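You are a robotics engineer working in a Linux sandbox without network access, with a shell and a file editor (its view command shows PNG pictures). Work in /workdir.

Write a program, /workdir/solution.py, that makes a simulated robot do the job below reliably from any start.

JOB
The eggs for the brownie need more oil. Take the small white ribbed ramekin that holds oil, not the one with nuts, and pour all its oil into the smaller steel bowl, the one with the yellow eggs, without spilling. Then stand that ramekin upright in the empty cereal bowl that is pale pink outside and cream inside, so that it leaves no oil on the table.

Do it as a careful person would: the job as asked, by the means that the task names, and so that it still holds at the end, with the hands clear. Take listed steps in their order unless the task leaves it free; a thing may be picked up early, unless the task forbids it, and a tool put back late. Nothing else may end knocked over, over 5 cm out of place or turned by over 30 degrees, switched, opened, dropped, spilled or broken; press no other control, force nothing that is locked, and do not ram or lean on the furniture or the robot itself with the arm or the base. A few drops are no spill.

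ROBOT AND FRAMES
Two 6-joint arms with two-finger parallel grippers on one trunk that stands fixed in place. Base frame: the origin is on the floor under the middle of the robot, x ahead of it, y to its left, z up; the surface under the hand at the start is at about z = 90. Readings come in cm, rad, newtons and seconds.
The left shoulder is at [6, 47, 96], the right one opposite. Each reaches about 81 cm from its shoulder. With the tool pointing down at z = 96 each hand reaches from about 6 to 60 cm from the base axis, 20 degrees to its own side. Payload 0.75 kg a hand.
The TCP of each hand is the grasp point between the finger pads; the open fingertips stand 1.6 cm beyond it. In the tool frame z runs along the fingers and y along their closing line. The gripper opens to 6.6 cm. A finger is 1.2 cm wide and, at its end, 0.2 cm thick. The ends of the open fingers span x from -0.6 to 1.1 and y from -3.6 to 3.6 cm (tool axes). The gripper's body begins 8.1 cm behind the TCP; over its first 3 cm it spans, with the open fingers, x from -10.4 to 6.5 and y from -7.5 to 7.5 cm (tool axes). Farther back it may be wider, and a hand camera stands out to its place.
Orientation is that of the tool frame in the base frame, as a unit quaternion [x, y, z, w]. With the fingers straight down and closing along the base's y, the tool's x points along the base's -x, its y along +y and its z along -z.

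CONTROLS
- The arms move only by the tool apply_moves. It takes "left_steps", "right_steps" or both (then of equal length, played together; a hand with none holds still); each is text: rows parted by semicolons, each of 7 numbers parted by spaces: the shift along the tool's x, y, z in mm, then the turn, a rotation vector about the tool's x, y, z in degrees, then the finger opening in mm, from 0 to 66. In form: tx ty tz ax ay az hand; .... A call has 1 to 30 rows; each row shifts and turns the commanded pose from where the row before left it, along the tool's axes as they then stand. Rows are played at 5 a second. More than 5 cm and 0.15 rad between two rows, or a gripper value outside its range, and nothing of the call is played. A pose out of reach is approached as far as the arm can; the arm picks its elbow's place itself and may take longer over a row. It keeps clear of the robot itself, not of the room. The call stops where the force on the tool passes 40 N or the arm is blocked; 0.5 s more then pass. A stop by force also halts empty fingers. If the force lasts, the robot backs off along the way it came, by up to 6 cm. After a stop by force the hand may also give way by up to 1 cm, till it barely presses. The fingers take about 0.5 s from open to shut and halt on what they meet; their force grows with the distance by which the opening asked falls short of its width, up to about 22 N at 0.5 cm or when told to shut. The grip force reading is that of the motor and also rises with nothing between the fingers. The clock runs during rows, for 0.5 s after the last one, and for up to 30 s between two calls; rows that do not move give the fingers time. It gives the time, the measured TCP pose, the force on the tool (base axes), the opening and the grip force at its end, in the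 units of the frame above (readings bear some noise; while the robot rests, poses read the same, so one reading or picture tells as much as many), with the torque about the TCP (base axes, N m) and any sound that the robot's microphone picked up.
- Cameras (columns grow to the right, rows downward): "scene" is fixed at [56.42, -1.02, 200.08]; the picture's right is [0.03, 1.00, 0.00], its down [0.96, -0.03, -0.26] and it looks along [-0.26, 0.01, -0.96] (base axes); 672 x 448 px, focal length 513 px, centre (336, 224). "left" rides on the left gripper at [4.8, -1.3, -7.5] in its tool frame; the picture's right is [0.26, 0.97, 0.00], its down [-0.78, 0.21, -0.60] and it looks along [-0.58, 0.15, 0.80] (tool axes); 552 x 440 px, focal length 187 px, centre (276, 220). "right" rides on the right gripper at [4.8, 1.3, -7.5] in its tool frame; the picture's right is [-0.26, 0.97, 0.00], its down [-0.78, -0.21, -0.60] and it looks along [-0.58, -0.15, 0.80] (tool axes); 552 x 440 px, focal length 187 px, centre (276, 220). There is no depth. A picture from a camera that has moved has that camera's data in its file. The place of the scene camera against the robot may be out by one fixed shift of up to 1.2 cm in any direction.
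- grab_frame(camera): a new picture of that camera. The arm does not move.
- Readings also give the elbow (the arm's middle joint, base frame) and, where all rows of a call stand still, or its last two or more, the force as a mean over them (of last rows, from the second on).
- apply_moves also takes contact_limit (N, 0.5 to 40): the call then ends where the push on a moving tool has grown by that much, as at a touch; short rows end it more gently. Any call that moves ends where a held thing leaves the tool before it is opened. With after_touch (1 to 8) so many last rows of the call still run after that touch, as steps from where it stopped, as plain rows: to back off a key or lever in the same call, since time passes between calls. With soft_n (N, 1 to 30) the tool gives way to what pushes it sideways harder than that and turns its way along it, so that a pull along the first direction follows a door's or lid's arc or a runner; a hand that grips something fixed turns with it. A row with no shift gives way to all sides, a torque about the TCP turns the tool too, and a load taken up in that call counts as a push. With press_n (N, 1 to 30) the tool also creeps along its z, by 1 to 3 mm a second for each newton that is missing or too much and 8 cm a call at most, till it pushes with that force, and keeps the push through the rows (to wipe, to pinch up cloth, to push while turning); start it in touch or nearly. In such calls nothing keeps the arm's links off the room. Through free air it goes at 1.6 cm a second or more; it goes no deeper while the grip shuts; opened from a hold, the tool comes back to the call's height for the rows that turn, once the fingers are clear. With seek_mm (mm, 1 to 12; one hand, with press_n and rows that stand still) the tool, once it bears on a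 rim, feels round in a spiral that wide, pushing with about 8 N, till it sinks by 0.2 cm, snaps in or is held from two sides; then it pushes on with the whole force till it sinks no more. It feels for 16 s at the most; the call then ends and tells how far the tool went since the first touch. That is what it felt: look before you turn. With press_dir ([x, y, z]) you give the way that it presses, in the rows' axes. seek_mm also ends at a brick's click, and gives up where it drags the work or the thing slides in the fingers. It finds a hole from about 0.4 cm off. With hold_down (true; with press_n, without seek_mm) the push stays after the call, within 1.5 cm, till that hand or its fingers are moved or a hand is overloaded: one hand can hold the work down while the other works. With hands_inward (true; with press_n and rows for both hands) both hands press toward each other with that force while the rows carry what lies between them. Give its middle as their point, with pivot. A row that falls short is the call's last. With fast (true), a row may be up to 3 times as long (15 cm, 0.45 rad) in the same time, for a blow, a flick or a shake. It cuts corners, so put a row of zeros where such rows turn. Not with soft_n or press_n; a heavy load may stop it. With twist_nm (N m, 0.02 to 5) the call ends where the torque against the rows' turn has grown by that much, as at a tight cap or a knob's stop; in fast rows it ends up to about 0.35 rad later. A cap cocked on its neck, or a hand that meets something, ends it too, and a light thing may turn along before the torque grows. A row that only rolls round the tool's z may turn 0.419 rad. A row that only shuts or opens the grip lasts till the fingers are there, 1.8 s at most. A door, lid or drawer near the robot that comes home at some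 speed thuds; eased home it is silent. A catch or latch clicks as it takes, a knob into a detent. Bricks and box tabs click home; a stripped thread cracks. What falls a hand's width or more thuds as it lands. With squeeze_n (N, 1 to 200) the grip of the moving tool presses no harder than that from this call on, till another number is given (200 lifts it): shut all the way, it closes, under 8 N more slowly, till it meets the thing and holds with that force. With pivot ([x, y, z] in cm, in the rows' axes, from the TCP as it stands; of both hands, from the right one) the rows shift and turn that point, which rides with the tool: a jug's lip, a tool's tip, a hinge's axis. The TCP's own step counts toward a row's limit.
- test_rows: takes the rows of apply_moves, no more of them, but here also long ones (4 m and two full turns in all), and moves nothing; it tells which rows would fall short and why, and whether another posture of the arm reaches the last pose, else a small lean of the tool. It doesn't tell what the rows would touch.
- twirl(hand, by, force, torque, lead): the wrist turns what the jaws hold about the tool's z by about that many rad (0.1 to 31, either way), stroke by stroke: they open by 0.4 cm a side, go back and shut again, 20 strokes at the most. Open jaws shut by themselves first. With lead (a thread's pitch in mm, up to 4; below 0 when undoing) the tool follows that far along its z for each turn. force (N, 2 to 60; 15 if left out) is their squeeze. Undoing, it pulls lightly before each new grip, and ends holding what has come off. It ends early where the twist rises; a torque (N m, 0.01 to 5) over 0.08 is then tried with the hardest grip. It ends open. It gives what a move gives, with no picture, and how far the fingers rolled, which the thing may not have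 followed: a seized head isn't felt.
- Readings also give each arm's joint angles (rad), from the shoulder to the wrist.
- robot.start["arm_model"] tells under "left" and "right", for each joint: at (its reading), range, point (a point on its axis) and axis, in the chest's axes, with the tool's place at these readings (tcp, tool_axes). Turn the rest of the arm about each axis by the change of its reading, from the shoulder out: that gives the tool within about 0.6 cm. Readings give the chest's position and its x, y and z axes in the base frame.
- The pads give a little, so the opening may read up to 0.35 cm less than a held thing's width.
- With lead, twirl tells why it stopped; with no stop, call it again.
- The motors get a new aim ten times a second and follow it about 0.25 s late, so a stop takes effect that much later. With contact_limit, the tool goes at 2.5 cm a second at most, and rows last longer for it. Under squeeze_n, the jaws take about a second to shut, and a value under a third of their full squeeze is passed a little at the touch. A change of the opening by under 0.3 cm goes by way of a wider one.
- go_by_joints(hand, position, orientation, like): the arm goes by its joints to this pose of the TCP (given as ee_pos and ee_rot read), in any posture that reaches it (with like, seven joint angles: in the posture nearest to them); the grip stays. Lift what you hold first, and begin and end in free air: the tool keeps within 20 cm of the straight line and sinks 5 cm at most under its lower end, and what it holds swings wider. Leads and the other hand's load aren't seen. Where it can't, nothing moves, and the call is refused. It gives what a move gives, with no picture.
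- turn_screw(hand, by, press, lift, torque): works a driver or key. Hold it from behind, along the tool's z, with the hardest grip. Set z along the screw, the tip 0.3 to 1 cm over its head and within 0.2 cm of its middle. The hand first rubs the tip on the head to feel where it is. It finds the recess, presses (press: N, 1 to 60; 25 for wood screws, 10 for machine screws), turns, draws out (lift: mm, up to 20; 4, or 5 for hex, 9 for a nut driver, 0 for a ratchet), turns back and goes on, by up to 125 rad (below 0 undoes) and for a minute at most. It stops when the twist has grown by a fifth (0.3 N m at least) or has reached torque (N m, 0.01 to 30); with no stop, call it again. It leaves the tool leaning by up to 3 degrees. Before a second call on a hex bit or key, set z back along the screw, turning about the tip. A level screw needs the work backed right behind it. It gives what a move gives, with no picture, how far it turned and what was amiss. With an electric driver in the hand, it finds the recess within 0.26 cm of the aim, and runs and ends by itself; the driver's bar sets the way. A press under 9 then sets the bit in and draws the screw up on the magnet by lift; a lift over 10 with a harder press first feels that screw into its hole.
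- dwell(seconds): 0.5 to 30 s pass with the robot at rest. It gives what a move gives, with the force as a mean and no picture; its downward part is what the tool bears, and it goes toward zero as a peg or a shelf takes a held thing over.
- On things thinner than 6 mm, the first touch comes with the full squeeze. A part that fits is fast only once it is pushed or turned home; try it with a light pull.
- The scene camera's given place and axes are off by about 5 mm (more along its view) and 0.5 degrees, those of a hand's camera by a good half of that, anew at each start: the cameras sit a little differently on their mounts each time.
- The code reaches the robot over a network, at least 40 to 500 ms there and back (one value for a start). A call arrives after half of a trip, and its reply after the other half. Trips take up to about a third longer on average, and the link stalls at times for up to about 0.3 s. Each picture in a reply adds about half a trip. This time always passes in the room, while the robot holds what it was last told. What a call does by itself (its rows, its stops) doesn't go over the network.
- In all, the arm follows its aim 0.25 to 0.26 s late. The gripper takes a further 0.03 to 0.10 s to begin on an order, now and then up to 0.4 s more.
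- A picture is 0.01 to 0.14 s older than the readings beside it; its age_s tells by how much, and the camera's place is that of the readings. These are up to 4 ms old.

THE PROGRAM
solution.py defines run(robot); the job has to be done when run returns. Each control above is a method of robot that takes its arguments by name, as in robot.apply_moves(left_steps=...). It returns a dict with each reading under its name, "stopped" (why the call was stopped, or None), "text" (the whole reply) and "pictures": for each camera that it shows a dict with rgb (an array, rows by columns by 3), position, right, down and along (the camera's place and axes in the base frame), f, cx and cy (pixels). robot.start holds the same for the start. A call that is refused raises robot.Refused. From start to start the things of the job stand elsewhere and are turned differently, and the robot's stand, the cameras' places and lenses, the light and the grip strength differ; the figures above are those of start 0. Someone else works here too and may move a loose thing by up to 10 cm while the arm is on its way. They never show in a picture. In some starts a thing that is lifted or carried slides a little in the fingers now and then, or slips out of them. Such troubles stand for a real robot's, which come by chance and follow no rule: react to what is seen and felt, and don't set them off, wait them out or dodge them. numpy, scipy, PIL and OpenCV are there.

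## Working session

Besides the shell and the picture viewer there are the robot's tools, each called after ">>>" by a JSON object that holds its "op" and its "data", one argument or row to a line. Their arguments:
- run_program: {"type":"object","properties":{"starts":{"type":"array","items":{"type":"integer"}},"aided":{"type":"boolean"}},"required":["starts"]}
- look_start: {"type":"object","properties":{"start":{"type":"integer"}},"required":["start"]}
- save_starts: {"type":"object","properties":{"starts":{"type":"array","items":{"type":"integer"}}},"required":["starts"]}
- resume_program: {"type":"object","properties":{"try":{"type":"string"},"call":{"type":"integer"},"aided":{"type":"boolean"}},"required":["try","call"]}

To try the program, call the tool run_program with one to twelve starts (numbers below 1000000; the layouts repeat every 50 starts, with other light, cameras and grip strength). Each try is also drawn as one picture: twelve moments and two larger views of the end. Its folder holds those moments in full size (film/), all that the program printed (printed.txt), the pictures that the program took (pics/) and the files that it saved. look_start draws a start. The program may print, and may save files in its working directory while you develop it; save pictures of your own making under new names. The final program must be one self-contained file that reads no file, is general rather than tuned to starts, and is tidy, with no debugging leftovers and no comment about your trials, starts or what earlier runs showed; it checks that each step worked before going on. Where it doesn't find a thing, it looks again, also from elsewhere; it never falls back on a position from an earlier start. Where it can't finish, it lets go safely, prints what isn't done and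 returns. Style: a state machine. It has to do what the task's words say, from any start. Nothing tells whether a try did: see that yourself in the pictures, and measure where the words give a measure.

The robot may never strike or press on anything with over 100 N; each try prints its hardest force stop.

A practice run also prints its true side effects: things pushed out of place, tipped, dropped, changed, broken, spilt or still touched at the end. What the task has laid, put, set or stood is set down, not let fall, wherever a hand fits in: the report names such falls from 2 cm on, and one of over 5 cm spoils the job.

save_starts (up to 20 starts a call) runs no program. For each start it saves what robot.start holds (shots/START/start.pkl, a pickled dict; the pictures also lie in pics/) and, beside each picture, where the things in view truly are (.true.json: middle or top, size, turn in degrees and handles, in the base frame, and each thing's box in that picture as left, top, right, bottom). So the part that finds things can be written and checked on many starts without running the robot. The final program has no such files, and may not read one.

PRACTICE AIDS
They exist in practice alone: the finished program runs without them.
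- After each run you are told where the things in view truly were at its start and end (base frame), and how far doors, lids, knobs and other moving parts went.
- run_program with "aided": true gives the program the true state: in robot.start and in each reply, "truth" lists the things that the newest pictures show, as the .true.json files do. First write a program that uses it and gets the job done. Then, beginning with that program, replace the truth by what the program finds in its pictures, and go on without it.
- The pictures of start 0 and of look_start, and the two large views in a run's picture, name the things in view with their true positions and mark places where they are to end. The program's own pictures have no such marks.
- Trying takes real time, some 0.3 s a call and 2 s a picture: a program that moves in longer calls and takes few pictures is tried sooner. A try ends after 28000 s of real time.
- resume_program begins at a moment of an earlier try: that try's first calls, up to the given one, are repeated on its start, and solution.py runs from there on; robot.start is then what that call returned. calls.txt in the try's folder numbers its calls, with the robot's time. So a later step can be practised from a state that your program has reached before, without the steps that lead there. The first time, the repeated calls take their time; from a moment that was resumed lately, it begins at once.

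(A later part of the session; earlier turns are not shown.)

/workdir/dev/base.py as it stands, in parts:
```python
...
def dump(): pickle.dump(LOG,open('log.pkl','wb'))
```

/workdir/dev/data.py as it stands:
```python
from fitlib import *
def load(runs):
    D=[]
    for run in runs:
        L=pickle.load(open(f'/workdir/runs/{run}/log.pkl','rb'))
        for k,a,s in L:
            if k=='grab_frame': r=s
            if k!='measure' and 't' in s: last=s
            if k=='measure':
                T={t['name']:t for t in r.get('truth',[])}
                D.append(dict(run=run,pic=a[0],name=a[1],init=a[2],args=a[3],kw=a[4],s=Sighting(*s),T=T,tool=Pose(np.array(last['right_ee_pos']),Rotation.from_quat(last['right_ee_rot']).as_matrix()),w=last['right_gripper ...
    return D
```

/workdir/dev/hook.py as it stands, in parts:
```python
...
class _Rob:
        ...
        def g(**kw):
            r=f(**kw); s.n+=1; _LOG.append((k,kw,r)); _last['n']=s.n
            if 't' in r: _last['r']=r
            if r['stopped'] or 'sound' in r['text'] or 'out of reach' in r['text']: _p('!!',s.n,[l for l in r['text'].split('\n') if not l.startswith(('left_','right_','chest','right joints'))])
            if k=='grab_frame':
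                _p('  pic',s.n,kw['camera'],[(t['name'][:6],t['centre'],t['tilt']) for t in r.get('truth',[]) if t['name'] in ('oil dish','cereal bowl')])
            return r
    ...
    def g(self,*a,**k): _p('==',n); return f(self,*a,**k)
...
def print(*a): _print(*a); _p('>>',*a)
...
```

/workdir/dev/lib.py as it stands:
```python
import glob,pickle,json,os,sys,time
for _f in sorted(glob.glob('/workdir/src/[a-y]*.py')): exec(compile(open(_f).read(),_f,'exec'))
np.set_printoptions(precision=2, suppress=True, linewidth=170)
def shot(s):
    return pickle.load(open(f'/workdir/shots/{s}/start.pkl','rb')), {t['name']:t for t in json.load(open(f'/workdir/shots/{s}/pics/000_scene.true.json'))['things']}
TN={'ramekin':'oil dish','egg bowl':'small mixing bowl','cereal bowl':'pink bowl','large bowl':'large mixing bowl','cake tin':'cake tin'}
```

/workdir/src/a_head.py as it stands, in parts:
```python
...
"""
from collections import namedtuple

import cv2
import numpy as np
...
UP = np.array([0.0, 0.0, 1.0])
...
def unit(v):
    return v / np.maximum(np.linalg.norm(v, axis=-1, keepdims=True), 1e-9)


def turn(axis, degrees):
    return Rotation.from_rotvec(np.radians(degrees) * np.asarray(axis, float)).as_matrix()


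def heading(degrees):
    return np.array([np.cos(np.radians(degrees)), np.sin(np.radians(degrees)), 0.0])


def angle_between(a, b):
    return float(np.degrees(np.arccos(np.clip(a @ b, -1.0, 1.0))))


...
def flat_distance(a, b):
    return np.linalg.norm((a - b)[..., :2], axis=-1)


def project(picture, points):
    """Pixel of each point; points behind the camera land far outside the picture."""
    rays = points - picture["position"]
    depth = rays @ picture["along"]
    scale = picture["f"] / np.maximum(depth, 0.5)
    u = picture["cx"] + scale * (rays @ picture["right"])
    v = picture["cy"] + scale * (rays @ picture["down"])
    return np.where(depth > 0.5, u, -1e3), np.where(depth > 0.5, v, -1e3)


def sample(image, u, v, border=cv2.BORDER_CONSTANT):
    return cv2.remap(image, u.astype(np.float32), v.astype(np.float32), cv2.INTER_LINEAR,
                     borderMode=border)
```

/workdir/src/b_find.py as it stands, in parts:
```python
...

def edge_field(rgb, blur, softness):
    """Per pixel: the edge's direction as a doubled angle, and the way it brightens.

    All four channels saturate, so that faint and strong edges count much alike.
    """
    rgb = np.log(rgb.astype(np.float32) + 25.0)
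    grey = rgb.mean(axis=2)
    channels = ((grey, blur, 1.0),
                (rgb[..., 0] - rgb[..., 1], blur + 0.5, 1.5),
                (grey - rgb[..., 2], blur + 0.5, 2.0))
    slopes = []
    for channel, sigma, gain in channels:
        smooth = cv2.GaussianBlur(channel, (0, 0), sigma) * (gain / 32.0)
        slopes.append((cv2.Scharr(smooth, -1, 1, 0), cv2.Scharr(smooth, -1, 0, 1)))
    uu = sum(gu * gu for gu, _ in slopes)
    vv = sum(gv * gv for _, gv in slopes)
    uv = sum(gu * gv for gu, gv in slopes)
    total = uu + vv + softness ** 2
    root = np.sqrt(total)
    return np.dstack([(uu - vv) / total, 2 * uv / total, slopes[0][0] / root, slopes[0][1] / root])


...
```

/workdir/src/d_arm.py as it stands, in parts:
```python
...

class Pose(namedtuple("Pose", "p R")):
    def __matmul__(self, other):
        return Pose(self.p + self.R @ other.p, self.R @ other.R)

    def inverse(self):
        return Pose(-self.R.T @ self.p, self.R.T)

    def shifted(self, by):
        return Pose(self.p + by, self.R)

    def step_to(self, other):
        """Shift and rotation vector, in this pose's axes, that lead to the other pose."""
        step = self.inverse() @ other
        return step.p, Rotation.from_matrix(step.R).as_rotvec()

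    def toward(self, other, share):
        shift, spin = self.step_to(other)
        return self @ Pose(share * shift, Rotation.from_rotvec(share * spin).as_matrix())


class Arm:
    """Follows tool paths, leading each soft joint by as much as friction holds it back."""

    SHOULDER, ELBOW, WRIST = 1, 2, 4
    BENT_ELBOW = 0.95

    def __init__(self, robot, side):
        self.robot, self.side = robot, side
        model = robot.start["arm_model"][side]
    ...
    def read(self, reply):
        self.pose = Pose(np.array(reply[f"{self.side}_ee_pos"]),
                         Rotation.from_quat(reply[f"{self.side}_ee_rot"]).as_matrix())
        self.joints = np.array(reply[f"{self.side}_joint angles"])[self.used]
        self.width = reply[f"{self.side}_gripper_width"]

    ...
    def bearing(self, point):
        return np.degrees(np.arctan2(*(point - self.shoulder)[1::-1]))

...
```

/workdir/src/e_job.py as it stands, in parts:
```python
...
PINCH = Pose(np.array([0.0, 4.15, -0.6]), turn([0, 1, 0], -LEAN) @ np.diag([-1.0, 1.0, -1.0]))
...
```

```bash
cd /workdir && cp -r src dev/src_v1 && python3 - <<'E'
import re
s=open('src/b_find.py').read()
s=s.replace('''def edge_field(rgb, blur, softness):
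    """Per pixel: the edge's direction as a doubled angle, and the way it brightens.

    All four channels saturate, so that faint and strong edges count much alike.
    """''','''def edge_field(rgb, blur, softness, window=1):
    """Per pixel: the edge's direction as a doubled angle, and the way it brightens.

    Both are scaled by the strongest edge in the window, so faint and strong edges count alike.
    """''')
s=s.replace("total = uu + vv + softness ** 2","total = cv2.dilate(uu + vv, np.ones((window, window))) + softness ** 2")
open('src/b_find.py','w').write(s)
E
cat > src/c_fit.py <<'E'
# ---------------------------------------------------------------- measuring with the hand camera

# A round edge of a vessel: its radius, its height over the rim, how far it is rounded off (above
# 0 toward the middle), the side on which it shows (1 near, -1 far, 0 both), and the wall's flare.
Ring = namedtuple("Ring", "radius height rounding side flare")
RINGS = {
    "ramekin": (
        Ring(4.24, -0.27, 0.27, 1, 0.6),     # lip, inside
        Ring(4.24, -0.27, -0.27, -1, 0.0),   # lip, outside
        Ring(4.45, -0.87, 0.0, 1, 0.0),      # collar
        Ring(4.04, -4.60, -0.2, 1, -0.1),    # foot
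    ),
    "cereal bowl": (
        Ring(6.55, -0.15, 0.15, 1, 0.0),     # lip, inside
        Ring(6.55, -0.15, -0.15, -1, -0.3),  # lip, outside
        Ring(3.06, -5.28, 0.0, 0, 0.0),      # floor
    ),
}
# The straight outer wall of a vessel: radius and height at its top and at its bottom.
WALLS = {"ramekin": ((4.38, -1.4), (4.22, -4.2))}
# Straight edges of the open finger on the tool's +y side, in the tool frame.
FINGER_EDGES = np.array([
    [[1.51, 4.91, -1.64], [0.91, 3.30, 1.60]], [[0.91, 3.30, 1.60], [-0.11, 3.30, 1.60]],
    [[-0.11, 3.30, 1.60], [-2.38, 3.93, -4.73]], [[1.17, 3.96, -4.45], [1.86, 4.04, -5.18]],
    [[1.88, 4.13, -5.52], [1.03, 4.10, -5.54]], [[-1.86, 4.08, -6.02], [-1.86, 4.08, -6.47]],
])
Sighting = namedtuple("Sighting", "pose score")


def line(begin, end, count=10):
    points = np.linspace(begin, end, count + 2)[1:-1]
    return points, np.tile(unit(end - begin), (count, 1))


def finger_outline(eye):
    """Points and directions along the open fingers' edges, with the dark side to the left."""
    mirrored = FINGER_EDGES[:, ::-1] * [1, -1, 1]
    return [line(begin, end) for begin, end in (*FINGER_EDGES, *mirrored)]


def vessel_outline(name, eye):
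    """Points and directions along those edges of a vessel that show from the eye."""
    radial = np.array([heading(a) for a in np.linspace(0, 360, 64, endpoint=False)])
    tangent, parts = np.cross(UP, radial), []
    for ring in RINGS[name]:
        points = ring.radius * radial + ring.height * UP
        sight = unit(eye - points)
        seen = ring.side * np.sum(sight * (radial + ring.flare * UP), axis=1) >= 0
        if ring.side == 0:
            at_mouth = points - sight * ring.height / np.maximum(sight[:, 2:], 1e-3)
            seen = flat_distance(at_mouth, 0 * UP) < 0.95 * RINGS[name][0].radius
        points += ring.rounding * unit(np.cross(sight, tangent))
        parts.append((points[seen], tangent[seen]))
    if name in WALLS:
        (top, top_z), (bottom, bottom_z) = WALLS[name]
        at_eye = top + (eye[2] - top_z) * (top - bottom) / (top_z - bottom_z)
        aside = np.degrees(np.arccos(min(1.0, at_eye / np.hypot(*eye[:2]))))
        for way in (heading(azimuth(eye) + aside), heading(azimuth(eye) - aside)):
            parts.append(line(top * way + top_z * UP, bottom * way + bottom_z * UP))
    return parts


class Template:
    """An outline laid into a picture at some pose, to be tried at small changes of that pose."""

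    def __init__(self, picture, outline, pose, dark):
        self.picture, self.pose = picture, pose
        parts = outline(pose.R.T @ (picture["position"] - pose.p))
        self.points, tangents = (np.concatenate(part) for part in zip(*parts))
        here, ahead = (np.array(project(picture, pose.p + points @ pose.R.T)).T
                       for points in (self.points, self.points + 0.05 * tangents))
        du, dv = unit(ahead - here).T
        none = np.zeros((len(du), 2))
        weights = np.c_[none, -dv, du] if dark else np.c_[dv * dv - du * du, -2 * du * dv, none]
        self.weights = weights / len(weights)

    def scores(self, field, changes):
        """How well the picture bears out each change (a shift in cm and a turn in degrees)."""
        turns = Rotation.from_rotvec(np.radians(changes[:, 3:])).as_matrix()
        points = self.points @ turns.transpose(0, 2, 1) + changes[:, None, :3]
        u, v = project(self.picture, self.pose.p + points @ self.pose.R.T)
        return np.einsum("pnk,nk->p", sample(field, u, v), self.weights)

    def changed(self, change):
        return self.pose @ Pose(change[:3], turn(change[3:], 1.0))


def fit(picture, outline, pose, spread, dark=False):
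    """The pose near this one at which the outline best matches the picture's edges."""
    sharp = edge_field(picture["rgb"], 0.8, 0.03 if dark else 0.007, window=3)
    coarse, medium, fine = (cv2.GaussianBlur(sharp, (0, 0), blur) for blur in (3.0, 1.6, 0.6))
    random, spread = np.random.default_rng(0), np.array(spread)
    template = Template(picture, outline, pose, dark)

    def best_of(changes, field, count):
        rating = template.scores(field, changes) - 0.002 * np.sum((changes / spread) ** 2, axis=1)
        return changes[np.argsort(-rating)[:count]]

    def climb(field, change, scatter, rounds=6):
        cover = np.diag(np.minimum(scatter * np.repeat([1, 8], 3), spread) ** 2)
        for _ in range(rounds):
            best = best_of(random.multivariate_normal(change, cover, 160), field, 16)
            cover = 0.2 * cover + 0.8 * (best - change).T @ (best - change) / len(best)
            change = best.mean(axis=0)
        return change

    seeds = best_of(random.normal(size=(8000, 6)) * spread, coarse, 10)
    peaks = np.array([climb(fine, climb(medium, seed, 0.3), 0.12) for seed in seeds])
    template = Template(picture, outline, template.changed(best_of(peaks, fine, 1)[0]), dark)
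    change = climb(fine, np.zeros(6), 0.1, rounds=12)
    return Sighting(template.changed(change), float(template.scores(sharp, change[None])[0]))


def measure(picture, name, pose, shift=1.2, tilt=3.0):
    """Where a vessel is, given a pose that is off by about that many cm and degrees."""
    return fit(picture, partial(vessel_outline, name), pose, [shift] * 3 + [tilt, tilt, 0.01])


E
python3 - <<'E'
a=open('/workdir/src/a_head.py').read(); d=open('/workdir/src/d_arm.py').read()
i=d.index('class Pose('); j=d.index('class Arm:')
pose=d[i:j]; d=d[:i]+d[j:]
a=a.replace('from collections import namedtuple\n','from collections import namedtuple\nfrom functools import partial\n')
a=a.replace('def angle_between','def azimuth(v):\n    return np.degrees(np.arctan2(v[1], v[0]))\n\n\ndef angle_between')
a=a.replace('def project(picture',pose+'def project(picture')
d=d.replace("return np.degrees(np.arctan2(*(point - self.shoulder)[1::-1]))","return azimuth(point - self.shoulder)")
open('/workdir/src/a_head.py','w').write(a); open('/workdir/src/d_arm.py','w').write(d)
E
cd dev; cat > fitlib.py <<'E'
from lib import *
def draw(p,name,s,size=400,txt=''):
    o=Template(p,partial(vessel_outline,name) if name!='f' else finger_outline,s.pose,False); u,v=project(p,o.points@s.pose.R.T+s.pose.p)
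    cu,cv=(u.max()+u.min())/2,(v.max()+v.min())/2; h=max(np.ptp(u),np.ptp(v))*0.56; k=size/2/h
    M=np.array([[k,0,size/2-k*cu],[0,k,size/2-k*cv]])
    im=cv2.warpAffine(p['rgb'],M,(size,size),flags=cv2.INTER_CUBIC)
    for a,b in zip(u,v): cv2.circle(im,(int(16*(k*a+M[0,2])),int(16*(k*b+M[1,2]))),16,(255,0,0),-1,cv2.LINE_AA,4)
    cv2.putText(im,'%.2f %s'%(s.score,txt),(3,14),0,.5,(255,255,0),1)
    return im
def sheet(ims,n,f='/workdir/dev/g.png'):
    ims=ims+[0*ims[0]]*(-len(ims)%n)
    cv2.imwrite(f,np.vstack([np.hstack(ims[i:i+n]) for i in range(0,len(ims),n)])[:,:,::-1])
E
sed -i 's/s=Sighting(\*s),T=T/s=Sighting(Pose(s[0],swing(UP,s[1])),s[2]) if len(s)==3 else Sighting(Pose(*s[0]),s[1]),T=T/' data.py
python3 - <<'E'
from data import *
S,O,V=pickle.load(open('fing.pkl','rb')); O=O-O.mean(0)*[1,0,1,0,0,0]
E=[];sc=[]
t=time.time()
for s,o in zip(S,O):
    st,_=shot(s); p=st['pictures']['right']
    T=Pose(np.array(st['right_ee_pos']),Rotation.from_quat(st['right_ee_rot']).as_matrix())
    r=fit(p,finger_outline,T,[.4]*3+[.4]*3,True); c=T.R.T@(p['position']-T.p)
    exp=c+Rotation.from_rotvec(np.radians(o[3:])).inv().apply(-c-o[:3])
    E.append((T.inverse()@r.pose).p-exp); sc.append(r.score)
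E=np.array(E); print(E.mean(0),E.std(0),np.abs(E).max(0),np.array(sc),np.linalg.norm(E,axis=1),(time.time()-t)/60)
E
```

```text
[-0.    0.01 -0.01] [0.03 0.14 0.08] [0.21 1.08 0.49] [0.91 0.83 0.77 0.87 0.88 0.82 0.81 0.76 0.87 0.85 0.81 0.88 0.88 0.87 0.82 0.87 0.87 0.83 0.88 0.89 0.9  0.88 0.8  0.87 0.82 0.78 0.8  0.78 0.81 0.79 0.85 0.88 0.88
 0.82 0.9  0.86 0.82 0.88 0.9  0.9  0.89 0.88 0.76 0.82 0.88 0.83 0.84 0.86 0.81 0.78 0.83 0.88 0.88 0.89 0.83 0.82 0.88 0.83 0.9  0.79] [0.01 0.02 0.   0.01 0.01 0.02 0.02 1.18 0.01 0.02 0.01 0.01 0.01 0.01 0.01 0.01 0.01 0.01 0.01 0.   0.01 0.   0.01 0.01 0.01 0.01 0.02 0.01 0.01 0.01 0.01 0.01 0.01
 0.01 0.01 0.01 0.02 0.01 0.01 0.01 0.   0.01 0.01 0.   0.01 0.01 0.01 0.01 0.01 0.02 0.   0.01 0.01 0.01 0.01 0.02 0.01 0.01 0.01 0.6 ] 0.18785492579142252
```

```bash
cd /workdir/dev && cat > t_fit.py <<'E'
from data import *
D=load(sys.argv[1].split(',')); ims=[]
for i,d in enumerate(D):
    p=d['pic']; T=d['tool']
    if d['w']>6.4:
        r=fit(p,finger_outline,T,[.4]*6,True); mount=T.inverse()@r.pose; print('fingers',mount.p,'%.2f'%r.score)
    P=T@mount@PINCH.inverse(); held=d['w']<1 and d['name']=='ramekin'
    s=measure(p,d['name'],P,.5,5) if held else measure(p,d['name'],Pose(d['s'].pose.p+[.3,.3,-.3],np.eye(3)))
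    d['new']=s; Q=P.inverse()@s.pose
    print(i,d['name'][0],'%.2f'%s.score,s.pose.p,np.degrees(s.pose.R[:2,2]).round(1),*((Q.p,np.degrees(Q.R[:2,2]).round(1)) if held else ()),d['T'].get('oil dish',{}).get('tilt'))
    ims.append(draw(p,d['name'],s,360,str(i)))
pickle.dump([(d['pic'],d['name'],tuple(d['new'].pose),d['run']) for d in D],open('fits.pkl','wb'))
if len(sys.argv)>2: sheet([ims[int(i)] for i in sys.argv[2:]],5)
E
python3 t_fit.py 009_start0,009_start3,009_start14 0 1 3 12 13 16 17 19 28 29 32 33 35 44 47
```

```text
fingers [-0.03 -0.13 -0.19] 0.88
0 r 0.58 [31.21  7.85 94.51] [1.6 1. ] 0
fingers [-0.01 -0.13 -0.22] 0.84
1 r 0.54 [31.44  7.94 94.2 ] [4.3 2.5] 0
2 r 0.49 [31.5   8.01 94.49] [2.2 1.4] 0
3 r 0.40 [31.53  7.6  94.23] [3.8 2.6] [ 0.01  0.08 -0.2 ] [ 3.  -1.9] 0
4 r 0.40 [31.52  7.44 95.17] [5.7 2.9] [-0.05  0.03 -0.24] [ 2.9 -3.2] 1
5 r 0.40 [ 31.65   8.32 105.76] [0.2 1.3] [ 0.21  0.09 -0.25] [ 0.4 -0.7] 2
6 r 0.46 [ 40.42   7.   107.15] [-0.  0.] [-0.14  0.13  0.03] [ 0.3 -1. ] 2
7 r 0.36 [ 44.33  13.24 107.05] [  7.4 -26.9] [ 0.04 -0.18 -0.27] [ 1.3 -1.4] 30
8 r 0.43 [ 46.63  14.36 107.82] [ 25.3 -45. ] [-0.15  0.03 -0.02] [ 0.7 -0.7] 63
9 r 0.40 [ 47.87  12.24 108.33] [ 33.5 -45.6] [-0.12  0.06  0.08] [ 0.5 -0.5] 97
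10 r 0.43 [ 49.07  11.02 109.04] [ 28.6 -40.1] [-0.08  0.13  0.15] [0.5 0.4] 119
11 r 0.40 [ 40.63   7.07 106.89] [0.9 0.3] [ 0.08 -0.2  -0.31] [ 0.4 -1.3] 2
12 r 0.35 [ 54.08 -17.35 108.31] [-0.2 -4.2] [ 0.17  0.05 -0.28] [-0.5 -0.9] 5
13 c 0.47 [51.39 -7.74 96.13] [ 1.6 -1.6] 5
14 r 0.35 [ 51.56  -7.29 103.9 ] [ 2.  -6.8] [ 0.03  0.13 -0.1 ] [-0.9 -2.7] 6
15 c 0.35 [51.73 -7.67 96.04] [4.3 0.7] 6
fingers [-0.05  0.09  0.12] 0.76
16 r 0.50 [36.09 -1.68 93.64] [4.3 1.5] 0
fingers [-0.07  0.09  0.09] 0.80
17 r 0.52 [36.48 -1.7  93.74] [4.7 0.9] 0
18 r 0.46 [36.53 -1.59 94.01] [4.5 0.8] 0
19 r 0.39 [37.01 -1.11 93.64] [ 5.5 -1.7] [0.31 0.01 0.29] [-2.3 -1. ] 0
20 r 0.42 [36.74 -1.54 95.34] [ 6.7 -3.3] [-0.22 -0.01  0.21] [-3.1 -3. ] 5
21 r 0.36 [ 36.97  -1.39 105.68] [-1.5 -0.2] [ 0.15 -0.19 -0.08] [-3.6 -4.6] 8
22 r 0.36 [ 44.79   2.94 106.11] [-1.5 -1.8] [-0.12 -0.09  0.17] [-4.2 -3.1] 6
23 r 0.42 [ 48.63   8.13 107.33] [  0.2 -31.1] [-0.41  0.03  0.43] [-6.3 -2.2] 32
24 r 0.41 [ 51.75   9.02 106.47] [ 15.6 -49.3] [-0.38  0.02  0.37] [-5.7 -1.5] 63
25 r 0.38 [ 53.4    6.74 106.81] [ 21.5 -52.6] [-0.4  -0.03  0.39] [-6.4 -1.1] 96
26 r 0.36 [ 54.22   5.63 107.01] [ 17.7 -46.3] [-0.08 -0.06  0.2 ] [-7.1 -2.5] 117
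27 r 0.39 [ 45.14   3.03 105.16] [3.3 0.2] [ 0.49 -0.35 -0.52] [-0.4 -5.5] 6
28 r 0.37 [ 60.96 -22.67 106.63] [-2.8 -5.4] [ 0.14 -0.27 -0.17] [-4.3 -1.7] 8
29 c 0.55 [ 61.42 -12.62  95.86] [ 1.8 -3.9] 8
30 r 0.35 [ 61.   -12.48 102.78] [-0.7 -5.3] [ 0.25  0.01 -0.09] [-6.7 -3. ] 5
31 c 0.37 [ 61.63 -12.82  95.6 ] [1.7 0.4] 5
fingers [ 0.44  0.02 -0.63] 0.72
32 r 0.51 [31.95  0.37 94.61] [0.8 1.9] 0
fingers [ 0.42 -0.01 -0.63] 0.71
33 r 0.48 [32.21  0.52 94.1 ] [3.7 2.6] 0
34 r 0.44 [31.96  0.52 94.71] [1.  1.1] 0
35 r 0.38 [32.26 -0.04 94.32] [3.9 2.2] [ 0.18 -0.09 -0.11] [ 0.4 -1.5] 0
36 r 0.34 [32.26 -0.04 95.78] [1.1 0.1] [ 0.27 -0.05 -0.11] [-3.2 -0.1] 0
37 r 0.38 [ 32.25   0.98 106.22] [1.5 5.8] [ 0.5  -0.23 -0.42] [-0.2 -0. ] 3
38 r 0.39 [ 39.86   3.95 106.29] [1.1 0.4] [ 0.58 -0.4  -0.58] [ 0.1 -1.9] 4
39 r 0.34 [ 43.38   9.48 106.65] [  7.7 -20.7] [ 0.81 -0.42 -0.92] [4.2 5.1] 32
40 r 0.38 [ 45.79   9.12 107.38] [ 22.2 -46.2] [-0.16 -0.03  0.34] [-3.7  2. ] 65
41 r 0.36 [ 47.64   8.65 107.18] [ 30.  -47.4] [ 0.66 -0.58 -0.89] [-2.5 -2.4] 100
42 r 0.36 [ 48.25   5.9  107.57] [ 23.4 -44.5] [-0.09 -0.18  0.09] [-6.6  1.4] 120
43 r 0.37 [ 39.5    3.72 106.6 ] [-0.2 -5.8] [ 0.16 -0.13 -0.23] [-6.3 -2.2] 7
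44 r 0.39 [ 53.82 -24.   107.82] [-2.   1.7] [-0.14 -0.16  0.14] [-6.5  1.6] 1
45 c 0.53 [ 52.61 -14.04  96.2 ] [ 1.2 -2.1] 1
46 r 0.35 [ 52.07 -14.04 103.62] [-1.4  0.1] [-0.13 -0.11  0.1 ] [-6.7  1.6] 2
47 c 0.29 [ 52.75 -13.79  96.45] [0.7 2.4] 2
```

View /workdir/dev/g.png

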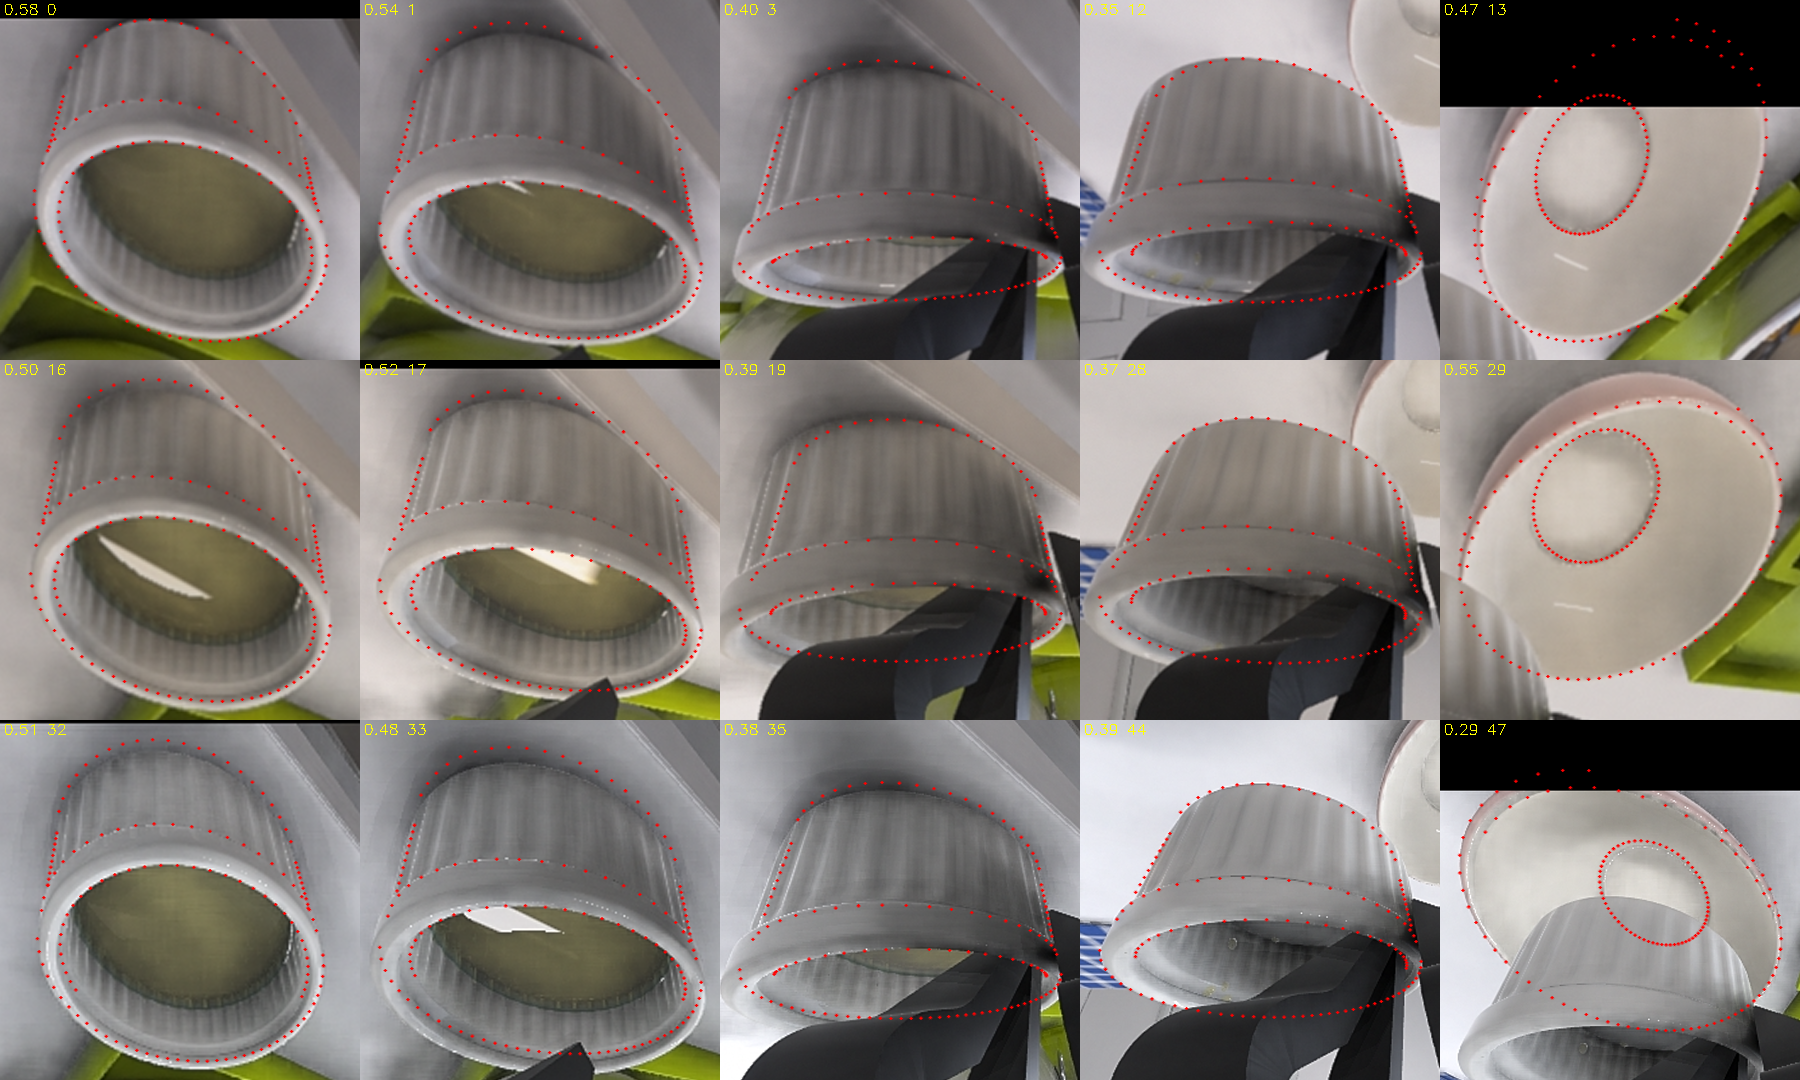

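```bash
cd /workdir/dev && python3 - <<'E'
from data import *
D=load(['009_start0','009_start3','009_start14']); ims=[]
for idx in ([7,8,9,10,11,12,14],[24,25,26,27,28,30],[42,43,44,46]):
    G=[]
    for i in idx:
        g=np.log(D[i]['pic']['rgb'].astype('f')+25); g=cv2.GaussianBlur(g,(0,0),.7)-cv2.GaussianBlur(g,(0,0),2.0)
        m=np.sqrt((cv2.Scharr(g,-1,1,0)**2+cv2.Scharr(g,-1,0,1)**2).mean(2))/32; G.append(m/(m+.015))
    for im in (cv2.cvtColor(np.clip(np.mean(G,0)*400,0,255).astype(np.uint8),cv2.COLOR_GRAY2RGB),np.mean([D[i]['pic']['rgb'] for i in idx],0).astype(np.uint8)):
        ims.append(cv2.resize(im[80:270,25:305],None,fx=2.8,fy=2.8,interpolation=cv2.INTER_CUBIC))
sheet(ims,2)
E
```

```text
(no output)
```

View /workdir/dev/g.png

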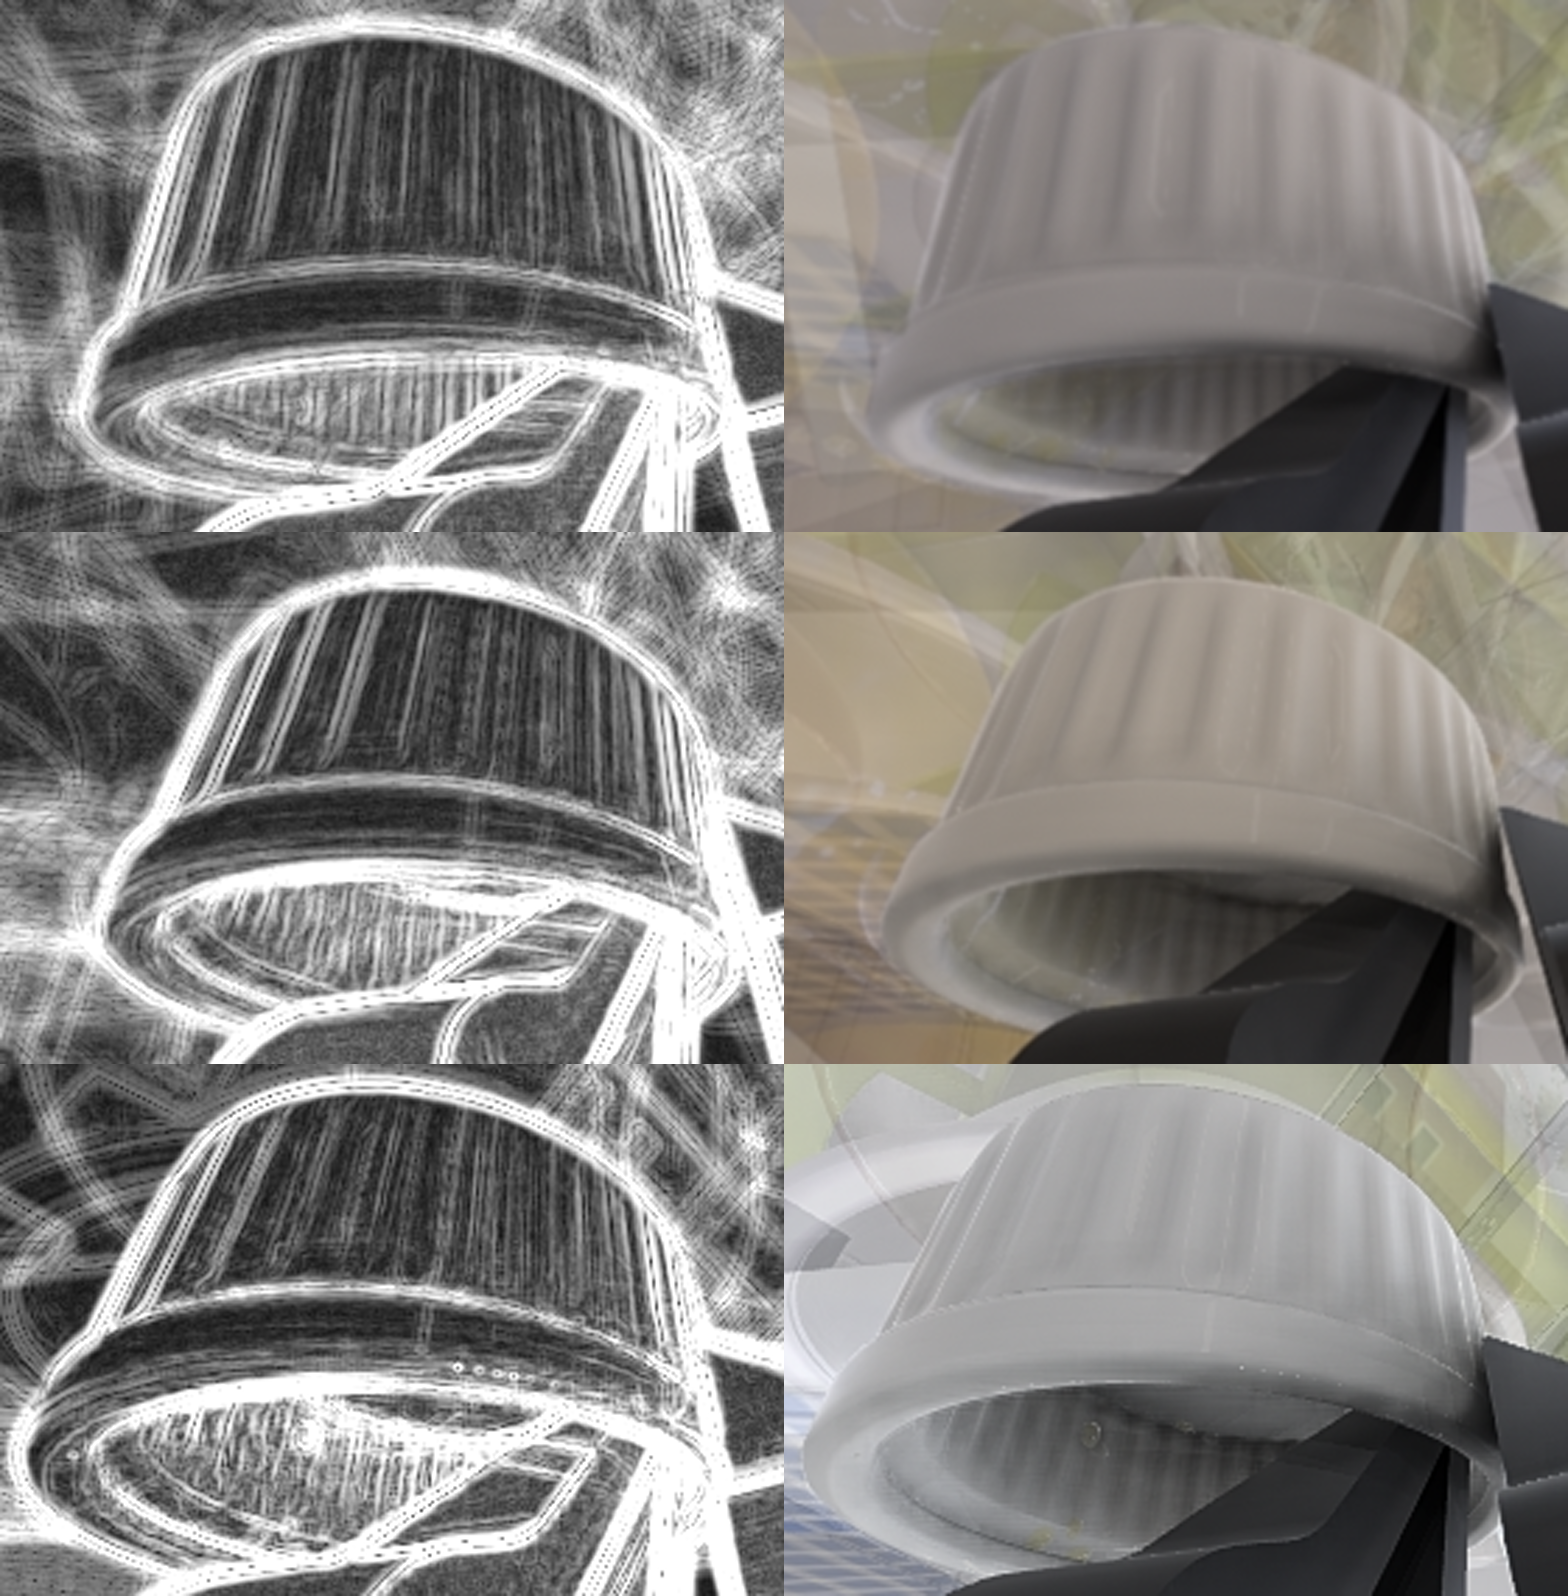

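```bash
cd /workdir/dev && python3 - <<'E'
from data import *
D=load(['009_start0','009_start3','009_start14']); ims=[]
for i in (0,1,17,33):
    im=D[i]['pic']['rgb'][0:190,40:270].astype('f'); im=np.clip((im-im.mean())*2.2+140,0,255).astype(np.uint8)
    ims.append(cv2.resize(im,None,fx=3,fy=3,interpolation=cv2.INTER_CUBIC))
sheet(ims,2)
E
```

```text
(no output)
```

View /workdir/dev/g.png

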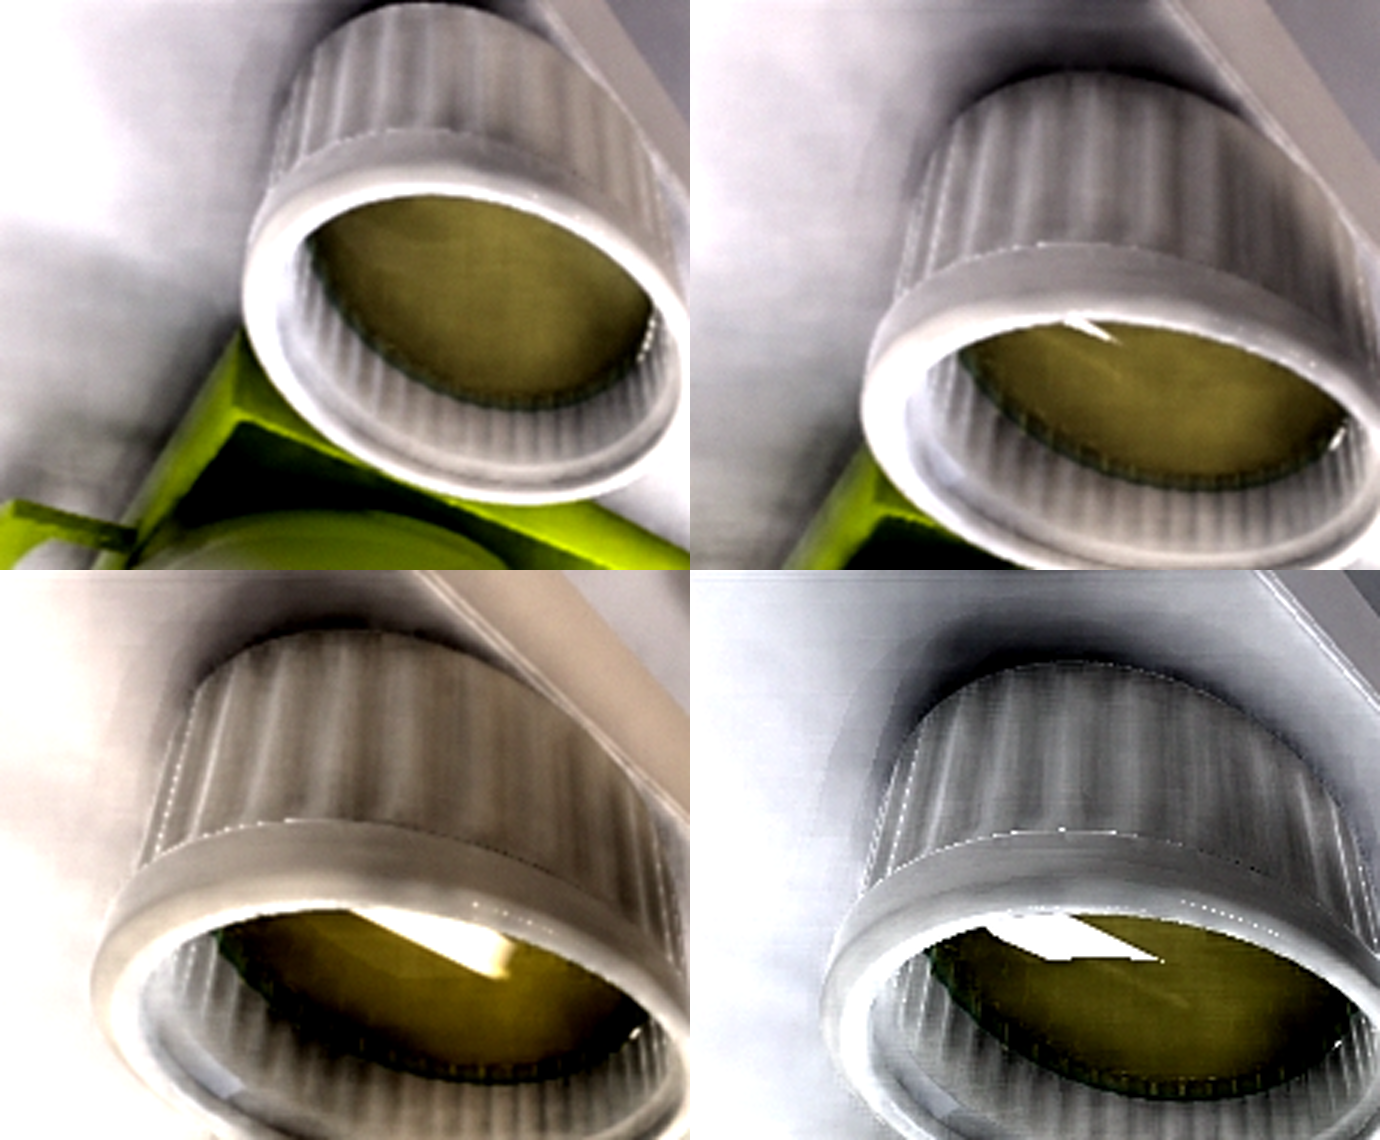

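```bash
cd /workdir/dev && cat > ba.py <<'E'
from data import *
from scipy.optimize import least_squares
D=load(['009_start0','009_start3','009_start14'])
def cv(pts,k,ox,oy,x0,y0): a=np.array(pts,float); return np.c_[x0+(a[:,0]-ox+.5)/k-.5,y0+(a[:,1]-oy+.5)/k-.5]
O=[(12,(2.8,0,0,25,80),dict(foot=[(200,88),(240,55),(300,32),(370,24),(450,32),(520,50),(590,85),(650,130)],side=[(172,150),(150,225),(130,295),(690,210),(703,260)],collar=[(160,303),(220,283),(300,268),(400,263),(500,270),(600,290),(680,323)],inner=[(170,395),(230,371),(300,358),(400,351),(480,354),(550,363)],outer=[(85,400),(95,435),(130,462),(190,483),(260,495),(725,420)])),
(28,(2.8,0,532,25,80),dict(foot=[(255,632),(300,597),(360,580),(420,576),(500,587),(570,612),(630,648),(675,695)],side=[(215,700),(188,760),(165,812),(700,750),(712,795)],collar=[(200,812),(260,792),(340,781),(420,780),(520,792),(620,822),(690,857)],inner=[(200,900),(260,880),(340,871),(420,870),(500,877),(570,889)],outer=[(100,925),(112,965),(150,998),(200,1018),(240,1028),(737,965),(715,1005)])),
(44,(2.8,0,1064,25,80),dict(foot=[(200,1150),(250,1108),(310,1088),(370,1084),(450,1095),(530,1123),(600,1165),(660,1222)],side=[(160,1215),(130,1275),(105,1325),(685,1275),(700,1320)],collar=[(150,1317),(220,1297),(320,1287),(420,1293),(520,1313),(600,1340),(670,1380)],inner=[(130,1422),(200,1398),(290,1385),(380,1384),(470,1391),(560,1408)],outer=[(20,1450),(35,1495),(80,1535),(130,1562),(190,1580),(715,1495)])),
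(0,(3,0,0,40,0),dict(foot=[(320,45),(360,15),(420,3),(480,13),(540,43),(590,88)],collar=[(295,165),(340,140),(400,130),(460,132),(530,150),(580,180)],inner=[(315,228),(360,201),(430,193),(500,204),(570,232),(620,268),(655,310)],outer=[(243,290),(250,345),(280,400),(330,445),(400,482),(470,500),(540,503),(600,492)],oil=[(312,255),(340,315),(390,367),(450,398),(520,411),(580,403),(630,375)])),
(1,(3,690,0,40,0),dict(foot=[(965,112),(1010,82),(1080,70),(1150,78),(1210,100),(1260,135)],collar=[(925,280),(980,254),(1045,244),(1130,245),(1220,265),(1300,297)],inner=[(965,347),(1020,325),(1100,318),(1180,328),(1260,354),(1330,397)],outer=[(861,400),(872,455),(905,505),(960,547),(1000,567)],side=[(925,195),(905,265)],oil=[(965,370),(1000,420),(1060,460),(1130,484),(1210,491),(1280,482),(1330,455)])),
(17,(3,0,570,40,0),dict(foot=[(210,675),(260,642),(330,629),(400,632),(470,650),(530,682)],collar=[(150,862),(220,830),(300,820),(390,823),(480,840),(560,872),(630,918)],inner=[(220,930),(280,912),(350,908),(440,917),(520,940),(590,975),(645,1020)],outer=[(91,985),(103,1045),(140,1098),(180,1130)],side=[(175,740),(150,820)],oil=[(220,955),(255,1000),(320,1043),(400,1073),(490,1086),(570,1078),(630,1050)])),
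(33,(3,690,570,40,0),dict(foot=[(935,705),(990,672),(1070,661),(1150,671),(1230,705),(1300,765)],collar=[(885,880),(950,845),(1020,832),(1100,831),(1200,848),(1290,885)],inner=[(935,940),(1000,917),(1100,913),(1200,929),(1280,960),(1345,1005)],outer=[(822,1020),(835,1075),(870,1125)],oil=[(930,972),(970,1022),(1040,1068),(1120,1095),(1200,1102),(1280,1088),(1340,1055)]))]
A=np.radians(np.arange(0,360,1.)); rad=np.c_[np.cos(A),np.sin(A),0*A]; tan=np.cross(UP,rad)
def dist(p,Q,e,pts):
    eye=Q.R.T@(p['position']-Q.p)
    if len(e)==2:
        WALLS['ramekin']=((e[0],-1.4),(e[1],-4.0)); P=np.vstack([np.linspace(1.5*a[0]-.5*a[-1],1.5*a[-1]-.5*a[0],180) for a,_ in vessel_outline('ramekin',eye)[-2:]])
    else:
        P=e[0]*rad+e[1]*UP; P=P+e[2]*unit(np.cross(unit(eye-P),tan))
    U=np.array(project(p,Q.p+P@Q.R.T)).T
    i=np.argmin(np.linalg.norm(pts[:,None]-U,axis=2),1); t=unit(U[(i+1)%360]-U[i-1]); d=pts-U[i]
    return d[:,0]*t[:,1]-d[:,1]*t[:,0]
def prof(x): return dict(inner=(x[0],-x[1],x[1]),outer=(4.45-x[2],-x[2],-x[2]),collar=(x[3],x[4],0),foot=(x[5],x[6],-x[7]),oil=(x[8],x[9],0),side=(x[10],x[11]))
x0=np.array([4.2,.25,.25,4.4,-.87,4.0,-4.3,.2,3.7,-3.,4.3,4.15]); N=len(x0)
def pose(k,y): return D[k]['s'].pose@Pose(y[:3],turn([y[3],y[4],0],1))
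def res(x):
    E=prof(x); r=[(x[:N]-x0)*1.5,[10*(x[6]-x[7]+4.55)]]
    for j,(k,c,d) in enumerate(O):
        for n,pts in d.items(): r.append(dist(D[k]['pic'],pose(k,x[N+5*j:N+5+5*j]),E[n],cv(pts,*c)))
    return np.concatenate(r)
s=least_squares(res,np.r_[x0,np.zeros(5*len(O))],loss='soft_l1',x_scale=np.r_[np.ones(N),[1,1,1,8,8]*len(O)]); print({k:np.round(v,2).tolist() for k,v in prof(s.x).items()},s.fun.std())
GT={}
for j,(k,c,d) in enumerate(O):
    Q=pose(k,s.x[N+5*j:N+5+5*j]); GT[k]=tuple(Q); print(k,Q.p,np.degrees(Q.R[:2,2]),{n:dist(D[k]['pic'],Q,prof(s.x)[n],cv(pts,*c)).round(1).tolist() for n,pts in d.items()})
pickle.dump(GT,open('gt.pkl','wb'))
E
python3 ba.py
```

```text
{'inner': [4.22, -0.28, 0.28], 'outer': [4.28, -0.17, -0.17], 'collar': [4.41, -0.91, 0.0], 'foot': [4.35, -4.59, 0.04], 'oil': [4.01, -3.23, 0.0], 'side': [4.35, 4.33]} 0.8145041600158534
12 [ 53.87 -17.54 108.59] [-0.5  -4.32] {'foot': [0.1, 0.6, 0.4, 0.2, 0.3, -0.1, 0.4, -0.6], 'side': [0.8, 0.8, 0.7, -0.3, -2.1], 'collar': [1.0, 1.1, 0.4, 0.0, -0.1, -0.3, -0.5], 'inner': [0.6, -0.6, -0.9, -0.9, -0.2, 0.9], 'outer': [-1.1, 0.6, 0.2, -0.0, 0.3, 0.3]}
28 [ 60.33 -22.62 107.3 ] [-5.28 -6.45] {'foot': [0.9, 0.1, 0.3, 0.1, -0.2, -0.2, -0.2, 0.4], 'side': [0.0, 0.0, -0.1, -0.3, -0.5], 'collar': [1.1, 0.3, -0.1, -0.6, -0.8, -0.2, -0.8], 'inner': [0.0, -0.5, -0.0, 0.2, 0.6, 0.8], 'outer': [-0.7, -0.3, -0.7, 0.3, 1.2, 1.0, 0.2]}
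44 [ 53.68 -23.93 108.  ] [-3.14  0.06] {'foot': [0.3, -0.5, -0.8, -0.6, -0.1, 0.4, 0.6, -0.4], 'side': [0.2, -0.4, -1.0, -0.2, -2.8], 'collar': [0.9, 0.2, -0.4, -0.2, 0.3, 0.3, 0.4], 'inner': [-0.3, -0.2, -0.3, 0.1, 0.0, -0.0], 'outer': [-0.3, 0.7, 0.0, -1.1, -0.8, 4.0]}
0 [31.33  7.87 94.33] [1.21 0.05] {'foot': [0.5, -0.3, -0.4, -0.0, 0.8, 2.0], 'collar': [-0.4, -0.2, 0.6, 0.1, -0.8, -0.0], 'inner': [0.2, -0.4, 0.4, 0.6, -0.0, -0.6, -1.2], 'outer': [0.2, -1.2, -1.9, -1.1, -0.2, 0.8, 1.1, 0.6], 'oil': [3.0, 1.0, -0.2, 0.1, 0.4, -0.1, -1.2]}
1 [31.3   7.89 94.61] [0.64 0.04] {'foot': [0.2, -0.7, -0.3, -0.3, -0.1, 1.5], 'collar': [-0.2, -0.1, 0.8, 0.4, -0.2, -2.1], 'inner': [0.3, -0.5, -0.3, 0.0, 0.3, 0.6], 'outer': [-0.2, -0.1, -0.8, -0.6, -0.3], 'side': [-2.0, -0.8], 'oil': [1.3, -1.0, -0.6, 0.6, 1.7, 0.7, -0.0]}
17 [36.18 -1.77 94.34] [ 0.34 -0.92] {'foot': [-0.4, -0.4, 0.5, 0.1, -0.7, -0.1], 'collar': [-0.9, -0.5, 0.5, 0.2, -0.7, -0.7, -0.3], 'inner': [0.2, -0.5, -0.3, -0.1, 0.7, 1.8, 2.8], 'outer': [1.6, 1.0, -0.6, -0.9], 'side': [-0.6, -0.5], 'oil': [-0.1, -1.7, -0.9, 0.4, 1.0, 0.5, -0.4]}
33 [31.87  0.33 94.99] [-2.5  -0.78] {'foot': [-0.4, -0.5, 0.2, -0.4, -0.4, 1.1], 'collar': [0.8, 0.1, 0.5, 0.2, -0.6, -1.1], 'inner': [-1.1, -1.4, -0.1, 0.4, 1.0, 1.2], 'outer': [2.3, 0.7, -1.2], 'oil': [0.0, -0.9, -0.4, 0.2, 0.5, -0.2, -2.1]}
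```

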